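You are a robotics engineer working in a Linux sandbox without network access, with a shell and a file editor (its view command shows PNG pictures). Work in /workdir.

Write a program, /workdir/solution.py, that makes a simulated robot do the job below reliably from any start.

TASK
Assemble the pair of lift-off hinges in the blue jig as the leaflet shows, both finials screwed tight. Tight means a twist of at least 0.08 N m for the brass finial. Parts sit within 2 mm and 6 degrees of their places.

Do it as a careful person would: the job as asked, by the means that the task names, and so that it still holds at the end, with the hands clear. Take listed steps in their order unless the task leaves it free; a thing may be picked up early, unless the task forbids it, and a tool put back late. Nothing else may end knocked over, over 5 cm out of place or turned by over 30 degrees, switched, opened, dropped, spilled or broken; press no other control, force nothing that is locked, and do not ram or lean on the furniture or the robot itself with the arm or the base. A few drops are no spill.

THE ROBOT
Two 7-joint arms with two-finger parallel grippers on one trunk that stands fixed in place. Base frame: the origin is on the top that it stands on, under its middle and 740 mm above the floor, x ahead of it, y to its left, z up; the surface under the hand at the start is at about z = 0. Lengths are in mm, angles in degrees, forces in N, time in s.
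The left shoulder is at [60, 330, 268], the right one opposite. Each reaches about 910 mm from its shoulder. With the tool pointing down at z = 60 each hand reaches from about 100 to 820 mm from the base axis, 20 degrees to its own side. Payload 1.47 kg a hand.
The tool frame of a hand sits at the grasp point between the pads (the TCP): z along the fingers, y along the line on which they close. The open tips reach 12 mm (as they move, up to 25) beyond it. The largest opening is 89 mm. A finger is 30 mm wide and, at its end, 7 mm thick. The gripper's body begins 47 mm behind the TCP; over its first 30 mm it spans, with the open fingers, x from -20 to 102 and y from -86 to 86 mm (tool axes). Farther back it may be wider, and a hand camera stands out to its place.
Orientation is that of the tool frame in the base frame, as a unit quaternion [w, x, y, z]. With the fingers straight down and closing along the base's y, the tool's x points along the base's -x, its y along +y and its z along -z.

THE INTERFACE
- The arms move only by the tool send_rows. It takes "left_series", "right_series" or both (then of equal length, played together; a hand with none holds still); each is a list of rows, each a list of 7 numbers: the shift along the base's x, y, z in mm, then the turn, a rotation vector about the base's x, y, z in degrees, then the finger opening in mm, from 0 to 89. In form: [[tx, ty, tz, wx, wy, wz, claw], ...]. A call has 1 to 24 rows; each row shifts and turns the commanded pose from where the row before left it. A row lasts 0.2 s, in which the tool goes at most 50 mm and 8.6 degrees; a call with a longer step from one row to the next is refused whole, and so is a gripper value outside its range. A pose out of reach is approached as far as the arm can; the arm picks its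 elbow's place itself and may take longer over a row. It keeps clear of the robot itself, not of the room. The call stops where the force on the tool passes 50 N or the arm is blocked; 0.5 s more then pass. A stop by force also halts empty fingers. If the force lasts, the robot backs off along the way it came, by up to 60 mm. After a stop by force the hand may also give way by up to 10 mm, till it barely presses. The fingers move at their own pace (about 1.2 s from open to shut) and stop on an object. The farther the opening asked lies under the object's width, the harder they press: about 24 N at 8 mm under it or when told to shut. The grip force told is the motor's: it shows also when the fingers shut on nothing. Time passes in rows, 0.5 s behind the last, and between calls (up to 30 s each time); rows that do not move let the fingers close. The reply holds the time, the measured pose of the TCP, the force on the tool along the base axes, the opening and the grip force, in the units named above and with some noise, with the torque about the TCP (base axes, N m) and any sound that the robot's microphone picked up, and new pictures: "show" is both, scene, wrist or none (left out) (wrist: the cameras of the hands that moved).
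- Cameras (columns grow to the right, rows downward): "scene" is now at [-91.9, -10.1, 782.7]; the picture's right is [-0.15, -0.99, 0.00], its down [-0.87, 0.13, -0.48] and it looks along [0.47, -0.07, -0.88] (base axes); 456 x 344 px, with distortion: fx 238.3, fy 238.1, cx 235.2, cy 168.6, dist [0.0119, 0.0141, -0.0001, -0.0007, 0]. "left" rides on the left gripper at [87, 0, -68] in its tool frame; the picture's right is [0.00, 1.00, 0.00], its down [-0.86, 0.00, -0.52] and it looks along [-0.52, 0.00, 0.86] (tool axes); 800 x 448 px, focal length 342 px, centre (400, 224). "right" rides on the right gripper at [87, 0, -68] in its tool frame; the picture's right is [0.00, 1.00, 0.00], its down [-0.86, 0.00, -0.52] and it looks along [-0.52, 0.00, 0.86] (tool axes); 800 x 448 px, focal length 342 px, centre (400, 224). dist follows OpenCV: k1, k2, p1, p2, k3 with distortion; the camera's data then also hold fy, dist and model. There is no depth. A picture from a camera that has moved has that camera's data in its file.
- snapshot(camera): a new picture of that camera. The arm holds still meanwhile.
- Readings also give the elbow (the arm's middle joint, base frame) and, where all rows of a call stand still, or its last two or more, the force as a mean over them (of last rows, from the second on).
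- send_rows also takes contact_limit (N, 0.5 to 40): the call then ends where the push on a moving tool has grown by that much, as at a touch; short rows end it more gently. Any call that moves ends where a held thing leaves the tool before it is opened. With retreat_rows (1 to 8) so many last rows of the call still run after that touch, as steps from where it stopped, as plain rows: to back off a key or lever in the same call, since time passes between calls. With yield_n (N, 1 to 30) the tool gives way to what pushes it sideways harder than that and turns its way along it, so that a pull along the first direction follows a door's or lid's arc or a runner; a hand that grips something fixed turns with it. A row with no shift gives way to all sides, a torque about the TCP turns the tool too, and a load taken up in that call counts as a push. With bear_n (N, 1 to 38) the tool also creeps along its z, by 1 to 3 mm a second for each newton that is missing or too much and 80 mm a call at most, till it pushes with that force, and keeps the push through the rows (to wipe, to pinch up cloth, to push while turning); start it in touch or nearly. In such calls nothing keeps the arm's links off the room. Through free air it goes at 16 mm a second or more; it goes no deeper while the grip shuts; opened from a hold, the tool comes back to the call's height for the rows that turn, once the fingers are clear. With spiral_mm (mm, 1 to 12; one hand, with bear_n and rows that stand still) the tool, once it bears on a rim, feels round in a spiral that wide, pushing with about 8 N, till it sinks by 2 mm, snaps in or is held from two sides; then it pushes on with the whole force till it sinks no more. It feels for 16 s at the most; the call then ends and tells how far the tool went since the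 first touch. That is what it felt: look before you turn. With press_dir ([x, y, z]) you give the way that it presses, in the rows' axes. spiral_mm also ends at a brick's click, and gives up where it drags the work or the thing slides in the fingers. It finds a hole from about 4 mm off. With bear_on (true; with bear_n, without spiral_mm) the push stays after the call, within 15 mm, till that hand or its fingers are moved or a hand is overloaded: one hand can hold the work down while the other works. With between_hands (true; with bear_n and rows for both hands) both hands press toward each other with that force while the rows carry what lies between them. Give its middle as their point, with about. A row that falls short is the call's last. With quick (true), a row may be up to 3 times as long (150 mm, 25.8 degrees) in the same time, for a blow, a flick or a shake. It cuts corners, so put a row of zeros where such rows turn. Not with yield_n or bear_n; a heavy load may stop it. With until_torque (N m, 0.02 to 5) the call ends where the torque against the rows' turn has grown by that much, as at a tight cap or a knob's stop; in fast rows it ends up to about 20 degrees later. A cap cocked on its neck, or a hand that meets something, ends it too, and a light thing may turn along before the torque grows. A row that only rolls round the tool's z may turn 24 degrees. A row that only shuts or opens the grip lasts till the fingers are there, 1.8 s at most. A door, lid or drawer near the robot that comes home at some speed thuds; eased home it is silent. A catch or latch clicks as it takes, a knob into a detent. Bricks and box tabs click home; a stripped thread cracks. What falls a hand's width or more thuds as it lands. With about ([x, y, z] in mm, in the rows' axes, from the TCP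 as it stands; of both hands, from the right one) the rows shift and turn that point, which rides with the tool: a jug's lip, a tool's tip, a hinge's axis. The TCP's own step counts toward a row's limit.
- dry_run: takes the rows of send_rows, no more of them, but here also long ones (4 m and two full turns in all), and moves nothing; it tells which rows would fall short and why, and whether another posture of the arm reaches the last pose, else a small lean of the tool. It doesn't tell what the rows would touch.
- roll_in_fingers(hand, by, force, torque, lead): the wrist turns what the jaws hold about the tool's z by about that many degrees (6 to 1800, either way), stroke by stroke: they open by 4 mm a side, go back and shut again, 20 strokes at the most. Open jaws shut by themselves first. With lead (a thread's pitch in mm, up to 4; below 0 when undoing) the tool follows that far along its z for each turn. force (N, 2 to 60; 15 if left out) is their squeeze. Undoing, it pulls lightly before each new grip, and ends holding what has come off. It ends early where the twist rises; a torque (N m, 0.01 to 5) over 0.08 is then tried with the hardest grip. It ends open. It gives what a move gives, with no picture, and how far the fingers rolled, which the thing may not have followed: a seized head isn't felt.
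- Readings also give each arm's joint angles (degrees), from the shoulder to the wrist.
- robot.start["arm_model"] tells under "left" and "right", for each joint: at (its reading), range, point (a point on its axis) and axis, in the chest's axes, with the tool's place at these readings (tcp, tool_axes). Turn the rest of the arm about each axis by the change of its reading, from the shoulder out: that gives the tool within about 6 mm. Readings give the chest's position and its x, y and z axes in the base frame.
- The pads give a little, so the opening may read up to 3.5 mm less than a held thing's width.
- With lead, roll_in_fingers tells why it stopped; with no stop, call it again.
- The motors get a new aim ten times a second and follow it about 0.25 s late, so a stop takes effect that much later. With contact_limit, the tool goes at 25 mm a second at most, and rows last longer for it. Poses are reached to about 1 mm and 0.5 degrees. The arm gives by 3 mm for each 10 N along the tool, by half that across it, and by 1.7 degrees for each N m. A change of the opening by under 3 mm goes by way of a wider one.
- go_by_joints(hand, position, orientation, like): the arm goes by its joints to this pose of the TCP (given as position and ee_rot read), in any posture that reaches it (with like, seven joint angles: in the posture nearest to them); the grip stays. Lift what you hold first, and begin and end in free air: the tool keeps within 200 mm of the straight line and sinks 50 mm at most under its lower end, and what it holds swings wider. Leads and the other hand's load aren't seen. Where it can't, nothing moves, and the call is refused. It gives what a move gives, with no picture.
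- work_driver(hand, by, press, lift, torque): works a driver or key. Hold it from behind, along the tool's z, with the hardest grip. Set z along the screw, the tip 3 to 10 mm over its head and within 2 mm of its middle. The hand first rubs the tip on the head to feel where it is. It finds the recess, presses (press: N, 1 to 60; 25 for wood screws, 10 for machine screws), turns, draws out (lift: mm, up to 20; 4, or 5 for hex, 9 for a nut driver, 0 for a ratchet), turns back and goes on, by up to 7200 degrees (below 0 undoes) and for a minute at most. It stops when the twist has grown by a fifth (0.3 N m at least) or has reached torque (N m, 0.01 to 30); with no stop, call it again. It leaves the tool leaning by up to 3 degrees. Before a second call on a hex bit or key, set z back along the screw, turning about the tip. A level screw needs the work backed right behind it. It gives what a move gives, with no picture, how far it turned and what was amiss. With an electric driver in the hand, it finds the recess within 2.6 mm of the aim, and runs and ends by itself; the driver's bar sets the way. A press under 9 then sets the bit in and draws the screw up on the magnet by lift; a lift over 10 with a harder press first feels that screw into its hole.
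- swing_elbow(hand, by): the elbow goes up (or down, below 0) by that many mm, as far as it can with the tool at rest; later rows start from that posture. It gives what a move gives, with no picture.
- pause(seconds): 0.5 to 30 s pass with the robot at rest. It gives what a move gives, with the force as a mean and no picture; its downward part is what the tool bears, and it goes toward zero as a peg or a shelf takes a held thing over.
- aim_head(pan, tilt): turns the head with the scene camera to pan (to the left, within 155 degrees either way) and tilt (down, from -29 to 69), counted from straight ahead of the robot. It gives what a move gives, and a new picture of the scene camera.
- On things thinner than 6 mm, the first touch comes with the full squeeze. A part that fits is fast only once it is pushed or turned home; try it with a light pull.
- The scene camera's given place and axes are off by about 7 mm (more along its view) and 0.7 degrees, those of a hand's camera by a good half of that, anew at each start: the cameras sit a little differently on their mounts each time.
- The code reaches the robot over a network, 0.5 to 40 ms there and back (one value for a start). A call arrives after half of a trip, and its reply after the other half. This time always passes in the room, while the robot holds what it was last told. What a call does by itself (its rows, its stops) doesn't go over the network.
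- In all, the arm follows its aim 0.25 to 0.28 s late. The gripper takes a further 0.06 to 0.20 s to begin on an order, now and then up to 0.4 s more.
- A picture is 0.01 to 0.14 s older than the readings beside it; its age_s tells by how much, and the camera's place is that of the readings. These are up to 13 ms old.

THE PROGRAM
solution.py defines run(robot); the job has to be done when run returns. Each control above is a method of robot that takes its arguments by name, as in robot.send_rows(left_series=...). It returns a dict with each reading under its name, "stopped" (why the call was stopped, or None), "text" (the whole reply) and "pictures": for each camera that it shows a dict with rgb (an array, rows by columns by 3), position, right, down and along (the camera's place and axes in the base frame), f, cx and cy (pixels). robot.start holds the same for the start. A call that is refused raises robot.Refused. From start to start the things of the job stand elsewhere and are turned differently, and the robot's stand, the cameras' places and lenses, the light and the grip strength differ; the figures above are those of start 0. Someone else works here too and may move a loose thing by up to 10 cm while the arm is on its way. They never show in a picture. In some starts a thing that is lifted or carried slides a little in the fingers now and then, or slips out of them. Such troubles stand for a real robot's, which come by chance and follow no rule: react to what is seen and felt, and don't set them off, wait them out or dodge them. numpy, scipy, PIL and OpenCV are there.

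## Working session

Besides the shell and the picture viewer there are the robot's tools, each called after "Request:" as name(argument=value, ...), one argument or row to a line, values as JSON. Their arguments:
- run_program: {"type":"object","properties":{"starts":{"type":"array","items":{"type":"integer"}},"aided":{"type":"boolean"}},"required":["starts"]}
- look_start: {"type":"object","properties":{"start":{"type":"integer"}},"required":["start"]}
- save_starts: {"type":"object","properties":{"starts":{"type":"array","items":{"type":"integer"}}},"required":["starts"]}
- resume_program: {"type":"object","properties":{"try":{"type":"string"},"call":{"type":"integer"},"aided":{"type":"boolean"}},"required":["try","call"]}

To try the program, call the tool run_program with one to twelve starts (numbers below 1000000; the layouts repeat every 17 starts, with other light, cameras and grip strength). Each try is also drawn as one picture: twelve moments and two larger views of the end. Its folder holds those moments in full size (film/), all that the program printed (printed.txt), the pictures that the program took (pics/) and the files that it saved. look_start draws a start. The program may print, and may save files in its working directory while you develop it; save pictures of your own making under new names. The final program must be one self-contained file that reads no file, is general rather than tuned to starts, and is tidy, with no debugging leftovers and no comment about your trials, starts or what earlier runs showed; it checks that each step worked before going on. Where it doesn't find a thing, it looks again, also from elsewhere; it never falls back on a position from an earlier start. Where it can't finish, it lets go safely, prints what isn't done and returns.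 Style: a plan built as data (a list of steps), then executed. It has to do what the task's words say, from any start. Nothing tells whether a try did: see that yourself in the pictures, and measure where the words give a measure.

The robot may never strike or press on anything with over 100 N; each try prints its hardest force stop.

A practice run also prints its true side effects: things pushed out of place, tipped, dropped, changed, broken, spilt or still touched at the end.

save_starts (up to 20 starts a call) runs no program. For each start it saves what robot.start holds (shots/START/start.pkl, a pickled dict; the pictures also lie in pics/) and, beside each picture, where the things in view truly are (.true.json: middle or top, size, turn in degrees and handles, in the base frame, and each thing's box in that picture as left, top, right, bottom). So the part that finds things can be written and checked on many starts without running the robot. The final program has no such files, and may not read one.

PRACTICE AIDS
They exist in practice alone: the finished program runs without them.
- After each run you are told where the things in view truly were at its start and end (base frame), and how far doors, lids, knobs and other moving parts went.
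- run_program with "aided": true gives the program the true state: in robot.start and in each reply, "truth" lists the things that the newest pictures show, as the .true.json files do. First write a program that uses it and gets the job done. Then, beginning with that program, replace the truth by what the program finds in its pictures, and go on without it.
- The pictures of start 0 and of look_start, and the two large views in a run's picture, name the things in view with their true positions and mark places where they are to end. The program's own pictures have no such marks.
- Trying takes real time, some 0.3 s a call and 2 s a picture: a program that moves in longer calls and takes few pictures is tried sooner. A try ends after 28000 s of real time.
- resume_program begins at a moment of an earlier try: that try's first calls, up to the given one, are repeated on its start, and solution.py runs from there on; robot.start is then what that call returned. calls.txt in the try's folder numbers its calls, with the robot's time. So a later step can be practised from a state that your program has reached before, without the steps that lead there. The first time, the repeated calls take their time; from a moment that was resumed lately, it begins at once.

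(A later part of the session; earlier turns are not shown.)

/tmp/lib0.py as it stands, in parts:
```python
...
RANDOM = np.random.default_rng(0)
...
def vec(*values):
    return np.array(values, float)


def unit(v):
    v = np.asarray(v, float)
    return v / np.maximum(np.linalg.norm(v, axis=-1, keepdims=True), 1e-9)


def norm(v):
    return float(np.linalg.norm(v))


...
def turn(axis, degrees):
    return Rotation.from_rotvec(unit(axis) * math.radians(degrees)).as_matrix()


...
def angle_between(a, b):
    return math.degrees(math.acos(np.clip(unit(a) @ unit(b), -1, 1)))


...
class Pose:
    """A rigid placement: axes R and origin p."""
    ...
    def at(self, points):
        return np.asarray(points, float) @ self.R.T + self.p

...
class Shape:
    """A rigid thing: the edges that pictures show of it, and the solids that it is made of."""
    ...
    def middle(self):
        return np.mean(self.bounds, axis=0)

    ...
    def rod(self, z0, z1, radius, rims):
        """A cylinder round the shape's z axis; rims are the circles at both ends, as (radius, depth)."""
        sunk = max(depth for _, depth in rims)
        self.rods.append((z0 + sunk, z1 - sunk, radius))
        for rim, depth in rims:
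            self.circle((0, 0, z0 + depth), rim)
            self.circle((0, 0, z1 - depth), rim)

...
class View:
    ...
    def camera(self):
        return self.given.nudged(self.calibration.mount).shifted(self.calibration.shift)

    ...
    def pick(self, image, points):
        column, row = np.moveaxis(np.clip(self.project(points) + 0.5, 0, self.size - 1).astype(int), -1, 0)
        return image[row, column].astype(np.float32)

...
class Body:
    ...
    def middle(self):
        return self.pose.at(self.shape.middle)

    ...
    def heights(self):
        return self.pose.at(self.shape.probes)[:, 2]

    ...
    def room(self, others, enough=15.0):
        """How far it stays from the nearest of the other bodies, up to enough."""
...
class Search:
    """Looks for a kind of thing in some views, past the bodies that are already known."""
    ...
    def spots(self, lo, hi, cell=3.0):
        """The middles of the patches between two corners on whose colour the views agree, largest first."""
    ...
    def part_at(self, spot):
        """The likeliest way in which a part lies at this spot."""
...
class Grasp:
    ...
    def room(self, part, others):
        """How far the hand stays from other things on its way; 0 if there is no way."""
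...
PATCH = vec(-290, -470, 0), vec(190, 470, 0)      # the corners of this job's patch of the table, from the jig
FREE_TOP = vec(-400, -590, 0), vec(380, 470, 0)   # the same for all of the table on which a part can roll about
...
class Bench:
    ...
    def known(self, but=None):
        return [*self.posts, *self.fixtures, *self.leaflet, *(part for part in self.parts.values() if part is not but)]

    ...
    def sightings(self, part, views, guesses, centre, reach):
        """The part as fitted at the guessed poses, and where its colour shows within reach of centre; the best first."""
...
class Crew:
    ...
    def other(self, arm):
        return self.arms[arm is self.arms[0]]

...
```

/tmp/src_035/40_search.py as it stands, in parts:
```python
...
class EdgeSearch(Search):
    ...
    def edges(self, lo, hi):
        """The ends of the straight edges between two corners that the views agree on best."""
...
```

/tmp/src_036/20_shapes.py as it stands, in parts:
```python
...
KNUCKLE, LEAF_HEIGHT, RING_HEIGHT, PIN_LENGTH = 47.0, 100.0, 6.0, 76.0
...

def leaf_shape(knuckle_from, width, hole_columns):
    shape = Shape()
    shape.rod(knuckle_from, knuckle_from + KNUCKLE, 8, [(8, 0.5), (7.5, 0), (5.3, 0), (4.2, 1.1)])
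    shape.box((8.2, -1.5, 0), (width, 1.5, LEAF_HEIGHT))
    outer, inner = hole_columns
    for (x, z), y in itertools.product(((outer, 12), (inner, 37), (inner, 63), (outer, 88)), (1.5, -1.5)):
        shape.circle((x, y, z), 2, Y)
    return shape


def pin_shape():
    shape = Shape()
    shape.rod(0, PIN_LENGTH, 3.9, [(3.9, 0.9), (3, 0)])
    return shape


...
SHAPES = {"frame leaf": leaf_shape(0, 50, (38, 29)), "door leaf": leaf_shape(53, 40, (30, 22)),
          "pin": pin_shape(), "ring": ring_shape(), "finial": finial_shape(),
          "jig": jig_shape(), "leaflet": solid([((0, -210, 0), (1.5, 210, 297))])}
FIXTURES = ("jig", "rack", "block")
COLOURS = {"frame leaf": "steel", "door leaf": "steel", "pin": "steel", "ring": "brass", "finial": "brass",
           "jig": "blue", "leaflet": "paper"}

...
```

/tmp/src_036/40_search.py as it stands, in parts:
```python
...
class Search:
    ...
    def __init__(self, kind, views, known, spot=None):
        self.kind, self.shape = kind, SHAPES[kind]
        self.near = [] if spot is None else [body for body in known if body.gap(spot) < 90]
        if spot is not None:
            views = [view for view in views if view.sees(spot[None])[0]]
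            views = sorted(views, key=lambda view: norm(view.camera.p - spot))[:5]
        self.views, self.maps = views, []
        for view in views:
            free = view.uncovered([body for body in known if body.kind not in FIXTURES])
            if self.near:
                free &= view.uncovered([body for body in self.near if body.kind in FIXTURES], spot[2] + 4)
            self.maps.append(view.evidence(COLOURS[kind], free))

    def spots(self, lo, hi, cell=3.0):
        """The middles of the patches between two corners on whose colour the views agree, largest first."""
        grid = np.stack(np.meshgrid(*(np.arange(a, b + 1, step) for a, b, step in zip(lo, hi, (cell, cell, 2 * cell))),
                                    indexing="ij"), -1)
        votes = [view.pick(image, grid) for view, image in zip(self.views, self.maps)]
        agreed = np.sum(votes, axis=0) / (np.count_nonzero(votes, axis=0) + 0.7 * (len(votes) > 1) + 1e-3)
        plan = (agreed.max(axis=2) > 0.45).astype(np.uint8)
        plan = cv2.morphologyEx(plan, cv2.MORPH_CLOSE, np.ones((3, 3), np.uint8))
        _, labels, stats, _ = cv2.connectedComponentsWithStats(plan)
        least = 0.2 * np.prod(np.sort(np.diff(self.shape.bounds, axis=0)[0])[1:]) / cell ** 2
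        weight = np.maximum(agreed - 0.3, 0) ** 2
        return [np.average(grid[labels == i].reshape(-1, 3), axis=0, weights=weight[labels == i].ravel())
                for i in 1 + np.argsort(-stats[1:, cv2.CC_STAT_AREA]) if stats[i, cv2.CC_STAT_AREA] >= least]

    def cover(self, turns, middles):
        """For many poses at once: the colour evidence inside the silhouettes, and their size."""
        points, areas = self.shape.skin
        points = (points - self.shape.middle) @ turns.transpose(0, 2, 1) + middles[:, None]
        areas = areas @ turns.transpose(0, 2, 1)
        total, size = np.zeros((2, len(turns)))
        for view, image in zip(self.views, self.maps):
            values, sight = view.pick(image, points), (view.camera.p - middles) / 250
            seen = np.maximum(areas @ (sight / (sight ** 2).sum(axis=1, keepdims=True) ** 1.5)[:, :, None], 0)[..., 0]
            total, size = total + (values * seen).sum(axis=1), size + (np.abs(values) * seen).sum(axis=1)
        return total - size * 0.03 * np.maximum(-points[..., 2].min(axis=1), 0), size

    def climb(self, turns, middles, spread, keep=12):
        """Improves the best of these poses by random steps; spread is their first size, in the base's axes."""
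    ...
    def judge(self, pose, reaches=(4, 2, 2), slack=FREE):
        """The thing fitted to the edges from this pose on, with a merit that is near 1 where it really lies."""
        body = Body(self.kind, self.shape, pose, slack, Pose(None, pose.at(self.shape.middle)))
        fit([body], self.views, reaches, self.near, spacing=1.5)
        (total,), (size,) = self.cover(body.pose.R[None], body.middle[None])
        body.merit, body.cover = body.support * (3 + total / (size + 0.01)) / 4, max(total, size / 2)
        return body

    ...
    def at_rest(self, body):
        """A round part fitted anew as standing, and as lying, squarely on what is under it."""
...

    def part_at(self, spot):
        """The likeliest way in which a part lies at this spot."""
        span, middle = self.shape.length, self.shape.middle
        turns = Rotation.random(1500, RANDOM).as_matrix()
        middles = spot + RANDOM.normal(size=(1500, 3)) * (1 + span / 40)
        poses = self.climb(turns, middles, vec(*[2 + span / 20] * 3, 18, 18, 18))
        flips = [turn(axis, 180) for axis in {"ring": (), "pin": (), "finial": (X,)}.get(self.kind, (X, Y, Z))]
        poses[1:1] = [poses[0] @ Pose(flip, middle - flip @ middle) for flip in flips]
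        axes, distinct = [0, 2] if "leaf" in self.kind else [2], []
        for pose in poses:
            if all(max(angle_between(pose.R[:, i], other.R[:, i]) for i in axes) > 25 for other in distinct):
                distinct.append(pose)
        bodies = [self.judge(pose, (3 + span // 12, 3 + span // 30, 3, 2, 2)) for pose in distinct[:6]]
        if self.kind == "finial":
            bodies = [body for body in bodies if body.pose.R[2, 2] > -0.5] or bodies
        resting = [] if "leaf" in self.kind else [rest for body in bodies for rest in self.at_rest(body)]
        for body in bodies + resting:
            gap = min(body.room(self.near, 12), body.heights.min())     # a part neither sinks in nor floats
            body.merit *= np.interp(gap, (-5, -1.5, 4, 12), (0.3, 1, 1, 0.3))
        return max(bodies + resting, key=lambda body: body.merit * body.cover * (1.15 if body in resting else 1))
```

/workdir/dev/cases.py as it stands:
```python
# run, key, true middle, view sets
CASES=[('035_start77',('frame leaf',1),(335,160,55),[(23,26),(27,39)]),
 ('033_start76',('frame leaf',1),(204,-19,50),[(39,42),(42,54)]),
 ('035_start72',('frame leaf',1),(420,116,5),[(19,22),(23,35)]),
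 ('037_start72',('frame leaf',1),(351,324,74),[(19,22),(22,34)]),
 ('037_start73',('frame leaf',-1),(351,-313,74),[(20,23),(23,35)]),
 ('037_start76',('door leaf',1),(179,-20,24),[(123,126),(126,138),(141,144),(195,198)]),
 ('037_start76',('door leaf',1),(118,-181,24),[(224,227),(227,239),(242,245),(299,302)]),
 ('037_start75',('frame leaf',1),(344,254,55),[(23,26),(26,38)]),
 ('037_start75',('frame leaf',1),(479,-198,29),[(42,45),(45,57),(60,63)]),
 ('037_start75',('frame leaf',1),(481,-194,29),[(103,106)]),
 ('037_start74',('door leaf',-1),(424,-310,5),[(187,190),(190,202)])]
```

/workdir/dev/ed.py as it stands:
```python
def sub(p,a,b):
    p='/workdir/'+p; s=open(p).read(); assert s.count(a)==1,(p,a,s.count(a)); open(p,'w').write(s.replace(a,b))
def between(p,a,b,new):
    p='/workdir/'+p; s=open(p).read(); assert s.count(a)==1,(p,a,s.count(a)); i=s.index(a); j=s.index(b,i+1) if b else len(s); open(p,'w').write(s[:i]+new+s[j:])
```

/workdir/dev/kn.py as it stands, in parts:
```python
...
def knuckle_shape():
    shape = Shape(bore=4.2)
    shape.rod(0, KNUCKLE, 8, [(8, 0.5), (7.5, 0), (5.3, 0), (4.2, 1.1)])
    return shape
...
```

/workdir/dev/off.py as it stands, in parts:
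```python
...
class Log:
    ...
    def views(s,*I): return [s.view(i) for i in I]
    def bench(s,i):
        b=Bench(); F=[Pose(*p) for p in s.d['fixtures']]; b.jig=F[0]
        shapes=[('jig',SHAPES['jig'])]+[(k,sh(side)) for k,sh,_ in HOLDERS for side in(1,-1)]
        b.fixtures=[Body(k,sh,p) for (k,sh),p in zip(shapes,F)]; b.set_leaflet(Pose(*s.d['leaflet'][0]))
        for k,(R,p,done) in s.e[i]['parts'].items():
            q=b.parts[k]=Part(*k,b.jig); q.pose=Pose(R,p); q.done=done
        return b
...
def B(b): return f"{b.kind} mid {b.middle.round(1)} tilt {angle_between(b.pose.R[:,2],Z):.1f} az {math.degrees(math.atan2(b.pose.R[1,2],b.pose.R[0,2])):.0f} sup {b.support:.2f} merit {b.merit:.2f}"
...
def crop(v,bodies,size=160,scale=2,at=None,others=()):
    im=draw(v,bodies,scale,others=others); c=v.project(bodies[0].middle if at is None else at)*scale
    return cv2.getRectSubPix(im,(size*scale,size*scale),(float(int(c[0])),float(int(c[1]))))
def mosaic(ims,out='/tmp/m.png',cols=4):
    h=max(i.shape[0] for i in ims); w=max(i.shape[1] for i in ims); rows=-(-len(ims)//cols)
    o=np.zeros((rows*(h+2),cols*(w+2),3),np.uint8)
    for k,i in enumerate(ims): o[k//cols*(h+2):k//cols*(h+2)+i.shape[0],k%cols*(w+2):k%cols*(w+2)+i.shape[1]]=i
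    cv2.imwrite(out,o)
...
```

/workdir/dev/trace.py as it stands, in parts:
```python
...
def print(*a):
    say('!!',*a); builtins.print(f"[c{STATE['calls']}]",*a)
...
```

```bash
cd /workdir; cat > dev/kn2.py <<'E'
import sys; sys.path.insert(0,'/workdir/dev')
from kn import *
Search.lenient=True
for run,key,mid,sets in CASES[int(sys.argv[1]):int(sys.argv[2])]:
    L=Log(run)
    for i,j in sets:
        V=L.views(*range(i,j)); b=L.bench(j-1); p=b.parts[key]; K=b.known(p); t=time.time()
        lo,hi=(b.jig.p+PATCH) if j-i>3 else np.clip((p.middle-130,p.middle+130),*(b.jig.p+FREE_TOP))
        R=[]
        for bot,top in((3,51),(57,123)):
          for spot in Search('knuckle',V,K).spots((*lo[:2],bot),(*hi[:2],top))[:4]:
            R.append(Search(p.kind,V,K,spot).part_at(spot))
        R.sort(key=lambda b:-b.merit)
        print(run[:3],run[-2:],(i,j),' | '.join(f"{r.merit:.2f} {r.middle.round()}"+(' OK' if norm(r.middle-mid)<6 else '') for r in R[:3]),'%.1fs'%(time.time()-t))
E
export OMP_NUM_THREADS=1 OPENBLAS_NUM_THREADS=1; (python3 dev/kn2.py 0 5 > /tmp/a.txt 2>&1 &  python3 dev/kn2.py 5 11 > /tmp/b.txt 2>&1; wait); cat /tmp/a.txt /tmp/b.txt | sed 's/  */ /g; s/\. / /g' | cut -c1-170
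```

```text
035 77 (23, 26) 0.24 [326 172 92.] | 0.22 [330 166 72.] | 0.19 [338 115 69.] 5.8s
035 77 (27, 39) 0.77 [335 160 56.] OK | 0.18 [335 157 43.] | 0.09 [ 70 134 144.] 8.0s
033 76 (39, 42) 0.16 [366 72 38.] | 0.16 [317 -87 69.] | 0.10 [194 -31 54.] 6.0s
033 76 (42, 54) 0.14 [303 43 60.] | 0.13 [ 324 -169 2.] | 0.12 [444 -45 109.] 11.5s
035 72 (19, 22) 0.64 [420 116 5.] OK | 0.20 [405 157 59.] | 0.19 [308 271 100.] 4.0s
035 72 (23, 35) 0.75 [420 117 6.] OK | 0.22 [ 49 129 125.] | 0.18 [401 106 41.] 10.7s
037 72 (19, 22) 0.38 [384 373 58.] | 0.15 [342 314 82.] | 0.15 [347 328 91.] 6.0s
037 72 (22, 34) 0.53 [351 324 72.] OK | 0.31 [352 328 88.] | 0.26 [ 38 136 114.] 7.2s
037 73 (20, 23) 0.29 [ 349 -439 66.] | 0.26 [ 308 -244 34.] | 0.16 [ 386 -230 34.] 4.5s
037 73 (23, 35) 0.72 [ 351 -313 75.] OK | 0.34 [ 71 -224 166.] | 0.31 [ 353 -316 93.] 9.4s
037 76 (123, 126) 0.76 [179 -20 24.] OK | 0.21 [221 -38 51.] | 0.18 [105 -67 102.] 3.9s
037 76 (126, 138) 0.31 [ 43 -54 121.] | 0.28 [ 319 -162 41.] | 0.11 [ 68 -173 137.] 11.5s
037 76 (141, 144) 0.29 [ 210 -108 120.] | 0.27 [ 71 67 100.] | 0.17 [190 -24 34.] 3.1s
037 76 (195, 198) 0.41 [177 -24 26.] OK | 0.25 [ 89 -19 141.] | 0.14 [ 86 -111 97.] 3.6s
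037 76 (224, 227) 0.18 [ 123 -162 59.] | 0.13 [89 41 94.] | 0.09 [ 138 -143 109.] 2.9s
037 76 (227, 239) 0.35 [ 136 -161 50.] | 0.24 [ 310 -163 40.] | 0.23 [ 316 -190 66.] 12.2s
037 76 (242, 245) 0.31 [ -13 -283 53.] | 0.18 [ 125 -168 34.] | 0.12 [ 153 -150 27.] 4.9s
037 76 (299, 302) 0.57 [ 118 -181 24.] OK | 0.11 [ 5 -261 65.] | 0.06 [ 46 -177 111.] 3.8s
037 75 (23, 26) 0.25 [343 250 58.] OK | 0.19 [347 266 45.] | 0.16 [344 236 75.] 5.8s
037 75 (26, 38) 0.70 [344 254 56.] OK | 0.57 [344 252 54.] OK | 0.25 [ 44 123 120.] 8.3s
037 75 (42, 45) 0.14 [ 578 -248 111.] | 0.12 [ 389 -146 104.] | 0.12 [ 478 -206 48.] 3.2s
037 75 (45, 57) 0.49 [ 479 -198 29.] OK | 0.26 [ 473 -199 38.] | 0.17 [ 383 -375 130.] 8.7s
037 75 (60, 63) 0.20 [ 474 -193 36.] | 0.14 [ 378 -265 115.] | 0.10 [ 506 -331 107.] 3.7s
037 75 (103, 106) 0.38 [ 481 -196 30.] OK | 0.19 [ 423 -260 131.] | 0.10 [ 531 -277 120.] 3.3s
037 74 (187, 190) 0.28 [ 382 -292 54.] | 0.17 [322 -94 111.] | 0.10 [ 316 -282 86.] 3.7s
037 74 (190, 202) 0.24 [ 150 -559 49.] | 0.17 [ 377 -265 30.] | 0.13 [500 107 122.] 10.6s
```

```bash
cd /workdir; cat dev/sv.py; export OMP_NUM_THREADS=1 OPENBLAS_NUM_THREADS=1; (python3 dev/sv.py 0 031,036 > /tmp/sv0_a.txt 2>&1 &  python3 dev/sv.py 1 031,036 > /tmp/sv0_b.txt 2>&1; wait); cat /tmp/sv0_a.txt /tmp/sv0_b.txt | cut -c1-150 | head -40
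```

```text
import sys; sys.path.insert(0,'/workdir/dev')
from off import *
runs=[r for r in sorted(os.listdir('/workdir/runs')) if r[:3] in sys.argv[2].split(',') and os.path.exists(f'/workdir/runs/{r}/log.pkl')]
for run in runs[int(sys.argv[1])::2]:
    L=Log(run)
    n=next((i for i,e in enumerate(L.e) if e['parts']),None)
    if n is None: continue
    b=L.bench(n); old=dict(b.parts); V=[v for v in L.views(*range(n)) if v.opening is not None]
    b.list_parts(V); out=[]
    for k,p in b.parts.items():
        d=norm(p.middle-old[k].middle); a=angle_between(p.pose.R[:,2],old[k].pose.R[:,2]); a=min(a,180-a) if k[0] in('ring','pin') else a
        if not p.sure or d>2 or a>6: out.append(f'{p.name} sure {p.sure} {p.middle.round()} was {old[k].middle.round()} angle {a:.0f}')
    print(run,out,flush=True)
031_start68 []
031_start70 ['right ring sure True [ 244. -336.   27.] was [ 245. -310.   27.] angle 0']
031_start72 []
031_start74 ['right door leaf sure True [ 421. -478.    9.] was [ 330. -360.    5.] angle 91']
031_start76 ['right ring sure True [ 236. -338.   27.] was [ 245. -310.   27.] angle 0']
031_start78 []
036_start80 []
036_start82 []
036_start84 []
036_start86 []
036_start88 []
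036_start90 []
031_start69 []
031_start71 []
031_start73 []
031_start75 []
031_start77 []
031_start79 []
036_start81 []
036_start83 []
036_start85 []
036_start87 []
036_start89 []
036_start91 []
```

```bash
cd /workdir; python3 - <<'E'
import sys; sys.path.insert(0,'/workdir/dev')
from ed import *
sub('src/20_shapes.py','''def leaf_shape(knuckle_from, width, hole_columns):
    shape = Shape()
    shape.rod(knuckle_from, knuckle_from + KNUCKLE, 8, [(8, 0.5), (7.5, 0), (5.3, 0), (4.2, 1.1)])
''','''def knuckle_shape(start):
    shape = Shape(bore=4.2)
    shape.rod(start, start + KNUCKLE, 8, [(8, 0.5), (7.5, 0), (5.3, 0), (4.2, 1.1)])
    return shape


def leaf_shape(knuckle_from, width, hole_columns):
    shape = knuckle_shape(knuckle_from)
''')
sub('src/20_shapes.py','''          "pin": pin_shape(), "ring"''','''          "knuckle": knuckle_shape(0), "pin": pin_shape(), "ring"''')
sub('src/20_shapes.py','''COLOURS = {"frame leaf": "steel", "door leaf": "steel", "pin": "steel", "ring": "brass", "finial": "brass",
           "jig": "blue", "leaflet": "paper"}''','''COLOURS = {"frame leaf": "steel", "door leaf": "steel", "knuckle": "steel", "pin": "steel",
           "ring": "brass", "finial": "brass", "jig": "blue", "leaflet": "paper"}''')
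sub('src/40_search.py','''        self.kind, self.shape = kind, SHAPES[kind]
''','''        self.kind, self.shape, self.known = kind, SHAPES[kind], known
        self.mirrors = COLOURS[kind] == "steel"     # if so, its steep faces may show the colour of the table
''')
sub('src/40_search.py','''        least = 0.2 * np.prod(np.sort(np.diff(self.shape.bounds, axis=0)[0])[1:]) / cell ** 2
''','''        _, width, length = np.sort(np.ptp(self.shape.bounds, axis=0))
        least = (5 * width if self.mirrors else 0.2 * width * length) / cell ** 2
''')
sub('src/40_search.py','''        total, size = np.zeros((2, len(turns)))
        for view, image in zip(self.views, self.maps):
            values, sight = view.pick(image, points), (view.camera.p - middles) / 250
''','''        trust = np.clip(2 * unit(areas)[..., 2] - 0.3, 0.05, 1) if self.mirrors else 1
        total, size = np.zeros((2, len(turns)))
        for view, image in zip(self.views, self.maps):
            values, sight = view.pick(image, points), (view.camera.p - middles) / 250
            values = np.maximum(values, trust * values)
''')
between('src/40_search.py','    def part_at(self, spot):',None,'''    def candidates(self, spot):
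        """The thing fitted at a spot, from each of the distinct poses in which it covers most of its colour."""
        span, middle = self.shape.length, self.shape.middle
        turns = Rotation.random(1500, RANDOM).as_matrix()
        middles = spot + RANDOM.normal(size=(1500, 3)) * (1 + span / 40)
        middles[:, 2] -= self.mirrors * turns[:, 2, 2] ** 2 * RANDOM.uniform(0, span / 2, 1500)
        poses = self.climb(turns, middles, vec(*[2 + span / 20] * 3, 18, 18, 18))
        flips = [turn(axis, 180) for axis in ((X, Y, Z) if "leaf" in self.kind else [X] * (self.kind == "finial"))]
        poses[1:1] = [poses[0] @ Pose(flip, middle - flip @ middle) for flip in flips]
        axes, distinct = [0, 2] if "leaf" in self.kind else [2], []
        for pose in poses:
            if all(max(angle_between(pose.R[:, i], other.R[:, i]) for i in axes) > 25 for other in distinct):
                distinct.append(pose)
        return [self.judge(pose, (3 + span // 12, 3 + span // 30, 3, 2, 2)) for pose in distinct[:6]]

    def by_knuckle(self, spot):
        """A leaf fitted by way of its knuckle, round which the plate is swung till it meets edges."""
        knuckle = max(Search("knuckle", self.views, self.known, spot).candidates(spot), key=lambda body: body.merit)
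        behind = Pose(None, -np.mean(self.shape.rods[0][:2]) * Z)
        poses = [Pose(knuckle.pose.R @ turn(X, flip) @ turn(Z, spin), knuckle.middle) @ behind
                 for flip, spin in itertools.product((0, 180), range(0, 360, 15)) if knuckle.merit > 0.3]
        bodies = [self.judge(pose, (8, 4)) for pose in poses if knuckle.gap(knuckle.middle) and pose.at(self.shape.probes)[:, 2].min() > -8]
        return [self.judge(body.pose, (5, 3, 2, 2)) for body in sorted(bodies, key=lambda body: -body.support)[:4]]

    def part_at(self, spot):
        """The likeliest way in which a part lies at this spot."""
        bodies, resting = self.candidates(spot), []
        if self.kind == "finial":
            bodies = [body for body in bodies if body.pose.R[2, 2] > -0.5] or bodies
        if "leaf" not in self.kind:
            resting = [rest for body in bodies for rest in self.at_rest(body)]
        elif max(body.merit for body in bodies) < 0.65:
            bodies += self.by_knuckle(spot)
        for body in bodies + resting:       # a part neither sinks in nor floats
            gap = min(body.room([other for other in self.near if other.kind != "robot"], 12), body.heights.min())
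            body.merit *= np.interp(min(gap, body.room(self.near, 12) if 0 else gap), (-5, -1.5, 4, 12), (0.3, 1, 1, 0.3))
        return max(bodies + resting, key=lambda body: body.merit * body.cover * (1.15 if body in resting else 1))
''')
sub('src/40_search.py','knuckle.gap(knuckle.middle) and ','')
sub('src/40_search.py','''        for body in bodies + resting:       # a part neither sinks in nor floats
            gap = min(body.room([other for other in self.near if other.kind != "robot"], 12), body.heights.min())
            body.merit *= np.interp(min(gap, body.room(self.near, 12) if 0 else gap), (-5, -1.5, 4, 12), (0.3, 1, 1, 0.3))
''','''        for body in bodies + resting:       # a part neither sinks into things, nor floats, nor rests on the robot
            gap = min(body.room([other for other in self.near if other.kind != "robot"], 12), body.heights.min())
            body.merit *= np.interp(gap, (-5, -1.5, 4, 12), (0.3, 1, 1, 0.3)) * (body.room(self.near, 0) > -5 or 0.3)
''')
E
cat >> dev/cases.py <<'E'
CASES+=[('032_start73',('pin',1),(241,124,46),[(27,30)]),
 ('035_start78',('pin',1),(163.7,12.3,38),[(57,60),(60,72)]),
 ('035_start78',('pin',1),(216,96,5),[(47,50)]),
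 ('032_start69',('pin',1),(280,-4,48),[(30,33),(33,45)])]
E
cat > dev/kn2.py <<'E'
import sys; sys.path.insert(0,'/workdir/dev')
from off import *
from cases import CASES
for run,key,mid,sets in CASES[int(sys.argv[1])::2]:
    L=Log(run)
    for i,j in sets:
        V=L.views(*range(i,j)); b=L.bench(j-1); p=b.parts[key]; t=time.time()
        R=b.sightings(p,V,[],p.middle,130 if j-i<4 else 1000)
        print(run[:3],run[-2:],key[0][:4],(i,j),' | '.join(f"{r.merit:.2f} "+('OK' if norm(r.middle-mid)<4 else f"{r.middle.round()}") for r in R[:3]),'%.1fs'%(time.time()-t))
E
export OMP_NUM_THREADS=1 OPENBLAS_NUM_THREADS=1; (python3 dev/kn2.py 0 > /tmp/a.txt 2>&1 &  python3 dev/kn2.py 1 > /tmp/b.txt 2>&1; wait); cat /tmp/a.txt /tmp/b.txt | sed 's/  */ /g; s/\. / /g' | cut -c1-170; (python3 dev/sv.py 0 031,036 > /tmp/sv1_a.txt 2>&1 &  python3 dev/sv.py 1 031,036 > /tmp/sv1_b.txt 2>&1; wait); cat /tmp/sv1_a.txt /tmp/sv1_b.txt | grep -v '\[\]' | cut -c1-250
```

```text
035 77 fram (23, 26) 0.68 OK 4.0s
035 77 fram (27, 39) 0.78 OK 6.8s
035 72 fram (19, 22) 0.64 OK | 0.01 [298 61 -9.] 2.7s
035 72 fram (23, 35) 0.75 OK | 0.15 [281 -2 8.] 6.0s
037 73 fram (20, 23) 0.17 [ 347 -245 19.] | 0.16 [ 346 -420 73.] | 0.16 [ 309 -261 31.] 7.0s
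037 73 fram (23, 35) 0.75 OK | 0.24 [ 41 -96 119.] | 0.22 [ 352 -329 77.] 13.1s
037 76 door (224, 227) 0.77 OK 1.2s
037 76 door (227, 239) 0.75 OK | 0.22 [288 -39 22.] 8.3s
037 76 door (242, 245) 0.77 OK | 0.14 [ 158 -142 36.] | 0.13 [ -21 -267 58.] 4.0s
037 76 door (299, 302) 0.75 OK | 0.23 [ -2 -273 53.] 2.6s
037 75 fram (42, 45) 0.58 OK 2.8s
037 75 fram (45, 57) 0.49 OK | 0.01 [288 26 -8.] 6.0s
037 75 fram (60, 63) 0.61 OK 2.7s
037 74 door (187, 190) 0.54 [ 359 -316 65.] | 0.24 [ 388 -312 43.] | 0.21 [317 -76 80.] 7.6s
037 74 door (190, 202) 0.62 [ 411 -303 9.] | 0.28 [ 168 -600 33.] | 0.12 [ 345 -277 13.] 14.5s
035 78 pin (57, 60) 0.34 [243 -88 34.] | 0.19 [281 7 32.] | 0.16 [39 83 72.] 3.8s
035 78 pin (60, 72) 0.35 [ 0 306 33.] | 0.11 [ 31 -141 149.] | 0.11 [ 350 -411 105.] 7.2s
032 69 pin (30, 33) 0.54 [185 197 45.] | 0.23 [305 117 53.] | 0.19 [260 100 40.] 1.7s
032 69 pin (33, 45) 0.39 [-10 307 29.] | 0.23 [ -4 -310 37.] | 0.13 [253 431 78.] 7.3s
033 76 fram (39, 42) 0.70 OK | 0.14 [364 66 35.] | 0.12 [232 103 51.] 6.6s
033 76 fram (42, 54) 0.24 [ 311 -163 36.] | 0.14 [431 -61 68.] | 0.08 [291 364 139.] 13.3s
037 72 fram (19, 22) 0.15 [388 359 59.] | 0.12 [345 327 93.] | 0.07 [244 222 105.] 3.8s
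037 72 fram (22, 34) 0.40 OK | 0.26 [353 329 94.] | 0.25 [ 41 126 117.] 10.9s
037 76 door (123, 126) 0.76 OK | 0.11 [288 -71 53.] 3.5s
037 76 door (126, 138) 0.69 OK | 0.08 [268 -64 24.] | 0.06 [ 313 -163 28.] 10.5s
037 76 door (141, 144) 0.74 OK 3.5s
037 76 door (195, 198) 0.75 OK | 0.15 [253 -1 25.] 3.5s
037 75 fram (23, 26) 0.60 OK | 0.13 [350 265 42.] | 0.07 [308 49 11.] 6.0s
037 75 fram (26, 38) 0.70 OK | 0.03 [299 91 -21.] 5.6s
037 75 fram (103, 106) 0.60 OK 3.4s
032 73 pin (27, 30) 0.15 [309 66 44.] | 0.15 [294 218 105.] | 0.14 [153 168 117.] 4.6s
035 78 pin (47, 50) 0.72 OK | 0.37 [326 60 4.] | 0.18 [320 159 3.] 1.8s
031_start70 ['right ring sure True [ 244. -336.   27.] was [ 245. -310.   27.] angle 0', 'right finial sure True [322. -79.  23.] was [322. -77.  22.] angle 49']
031_start74 ['right door leaf sure True [ 421. -478.    9.] was [ 330. -360.    5.] angle 91']
031_start76 ['right ring sure True [ 236. -338.   27.] was [ 245. -310.   27.] angle 0']
```

```bash
cd /workdir; cat > dev/kn3.py <<'E'
import sys; sys.path.insert(0,'/workdir/dev')
from off import *
from cases import CASES
ims=[]
for k,n in [(3,0),(4,0),(12,0),(14,0)]:
    run,key,mid,sets=CASES[k]; L=Log(run); i,j=sets[n]
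    V=L.views(*range(i,j)); b=L.bench(j-1); p=b.parts[key]; K=b.known(p)
    lo,hi=np.clip((p.middle-130,p.middle+130),*(b.jig.p+FREE_TOP)); print(run,key,mid,p.middle.round())
    for bot,top in((3,51),(57,123)):
        sp=Search(p.kind,V,K).spots((*lo[:2],bot),(*hi[:2],top)); print('  spots',[s.round() for s in sp[:6]])
        for s in sp[:6]:
            if norm((s-mid)[:2])<40:
                S=Search(p.kind,V,K,s)
                for x in S.candidates(s)[:3]+(S.by_knuckle(s)[:2] if 'leaf' in p.kind else []): print('      ',B(x)[5:],'cover %.2f room %.1f'%(x.cover,x.room(S.near,12)))
    if 'pin' in p.kind:
        R=b.sightings(p,V,[],p.middle,130)
        for at in (vec(*mid),R[0].middle):
          for v in V: ims.append(crop(v,R[:1],200,1,at=at))
mosaic(ims,cols=6)
E
python3 dev/kn3.py | sed 's/array//g; s/  */ /g'
```

```text
037_start72 ('frame leaf', 1) (351, 324, 74) [343. 282. 10.]
 spots [([388., 381., 42.])]
 spots [([360., 359., 95.]), ([237., 228., 101.])]
 leaf mid [343.3 322.9 85.3] tilt 167.8 az -133 sup 0.17 merit 0.16 cover 0.78 room -0.8
 leaf mid [344.2 323.8 86.4] tilt 13.5 az 43 sup 0.15 merit 0.13 cover 0.69 room -1.1
 leaf mid [344. 323.7 85.7] tilt 8.9 az 64 sup 0.26 merit 0.24 cover 0.76 room -1.9
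037_start73 ('frame leaf', -1) (351, -313, 74) [ 349. -309. 10.]
 spots [([ 306., -210., 32.]), ([ 353., -424., 34.]), ([ 391., -194., 9.])]
 spots [([ 367., -410., 93.]), ([ 351., -318., 104.]), ([ 385., -310., 119.])]
 leaf mid [ 355. -302.9 112.1] tilt 174.0 az 179 sup 0.14 merit 0.14 cover 0.98 room 12.0
 leaf mid [ 355.1 -302.7 111.9] tilt 6.0 az 2 sup 0.12 merit 0.11 cover 0.76 room 12.0
 leaf mid [ 355.4 -301.2 110.2] tilt 8.7 az -2 sup 0.13 merit 0.11 cover 0.60 room 12.0
 leaf mid [ 372.7 -324.1 143.7] tilt 122.3 az 174 sup 0.13 merit 0.12 cover 1.15 room 12.0
 leaf mid [ 373.3 -322.3 143.2] tilt 58.7 az -5 sup 0.12 merit 0.12 cover 1.02 room 12.0
 leaf mid [ 372.4 -325.5 143.4] tilt 57.3 az -9 sup 0.13 merit 0.11 cover 0.72 room 12.0
035_start78 ('pin', 1) (163.7, 12.3, 38) [157. 7. 35.]
 spots [([250., -95., 27.]), ([277., 27., 39.]), ([240., 135., 51.]), ([272., -22., 45.]), ([283., 47., 37.]), ([240., 88., 45.])]
 spots [([56., 77., 86.]), ([ 67., -79., 96.]), ([102., 115., 100.]), ([231., -49., 71.]), ([ 73., -120., 61.]), ([177., -51., 123.])]
032_start69 ('pin', 1) (280, -4, 48) [195. 175. 46.]
 spots [([171., 223., 25.]), ([253., 100., 28.]), ([298., 123., 21.]), ([298., 105., 51.]), ([205., 159., 19.])]
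 spots [([ 88., 202., 104.]), ([261., 76., 77.]), ([202., 158., 84.])]
```

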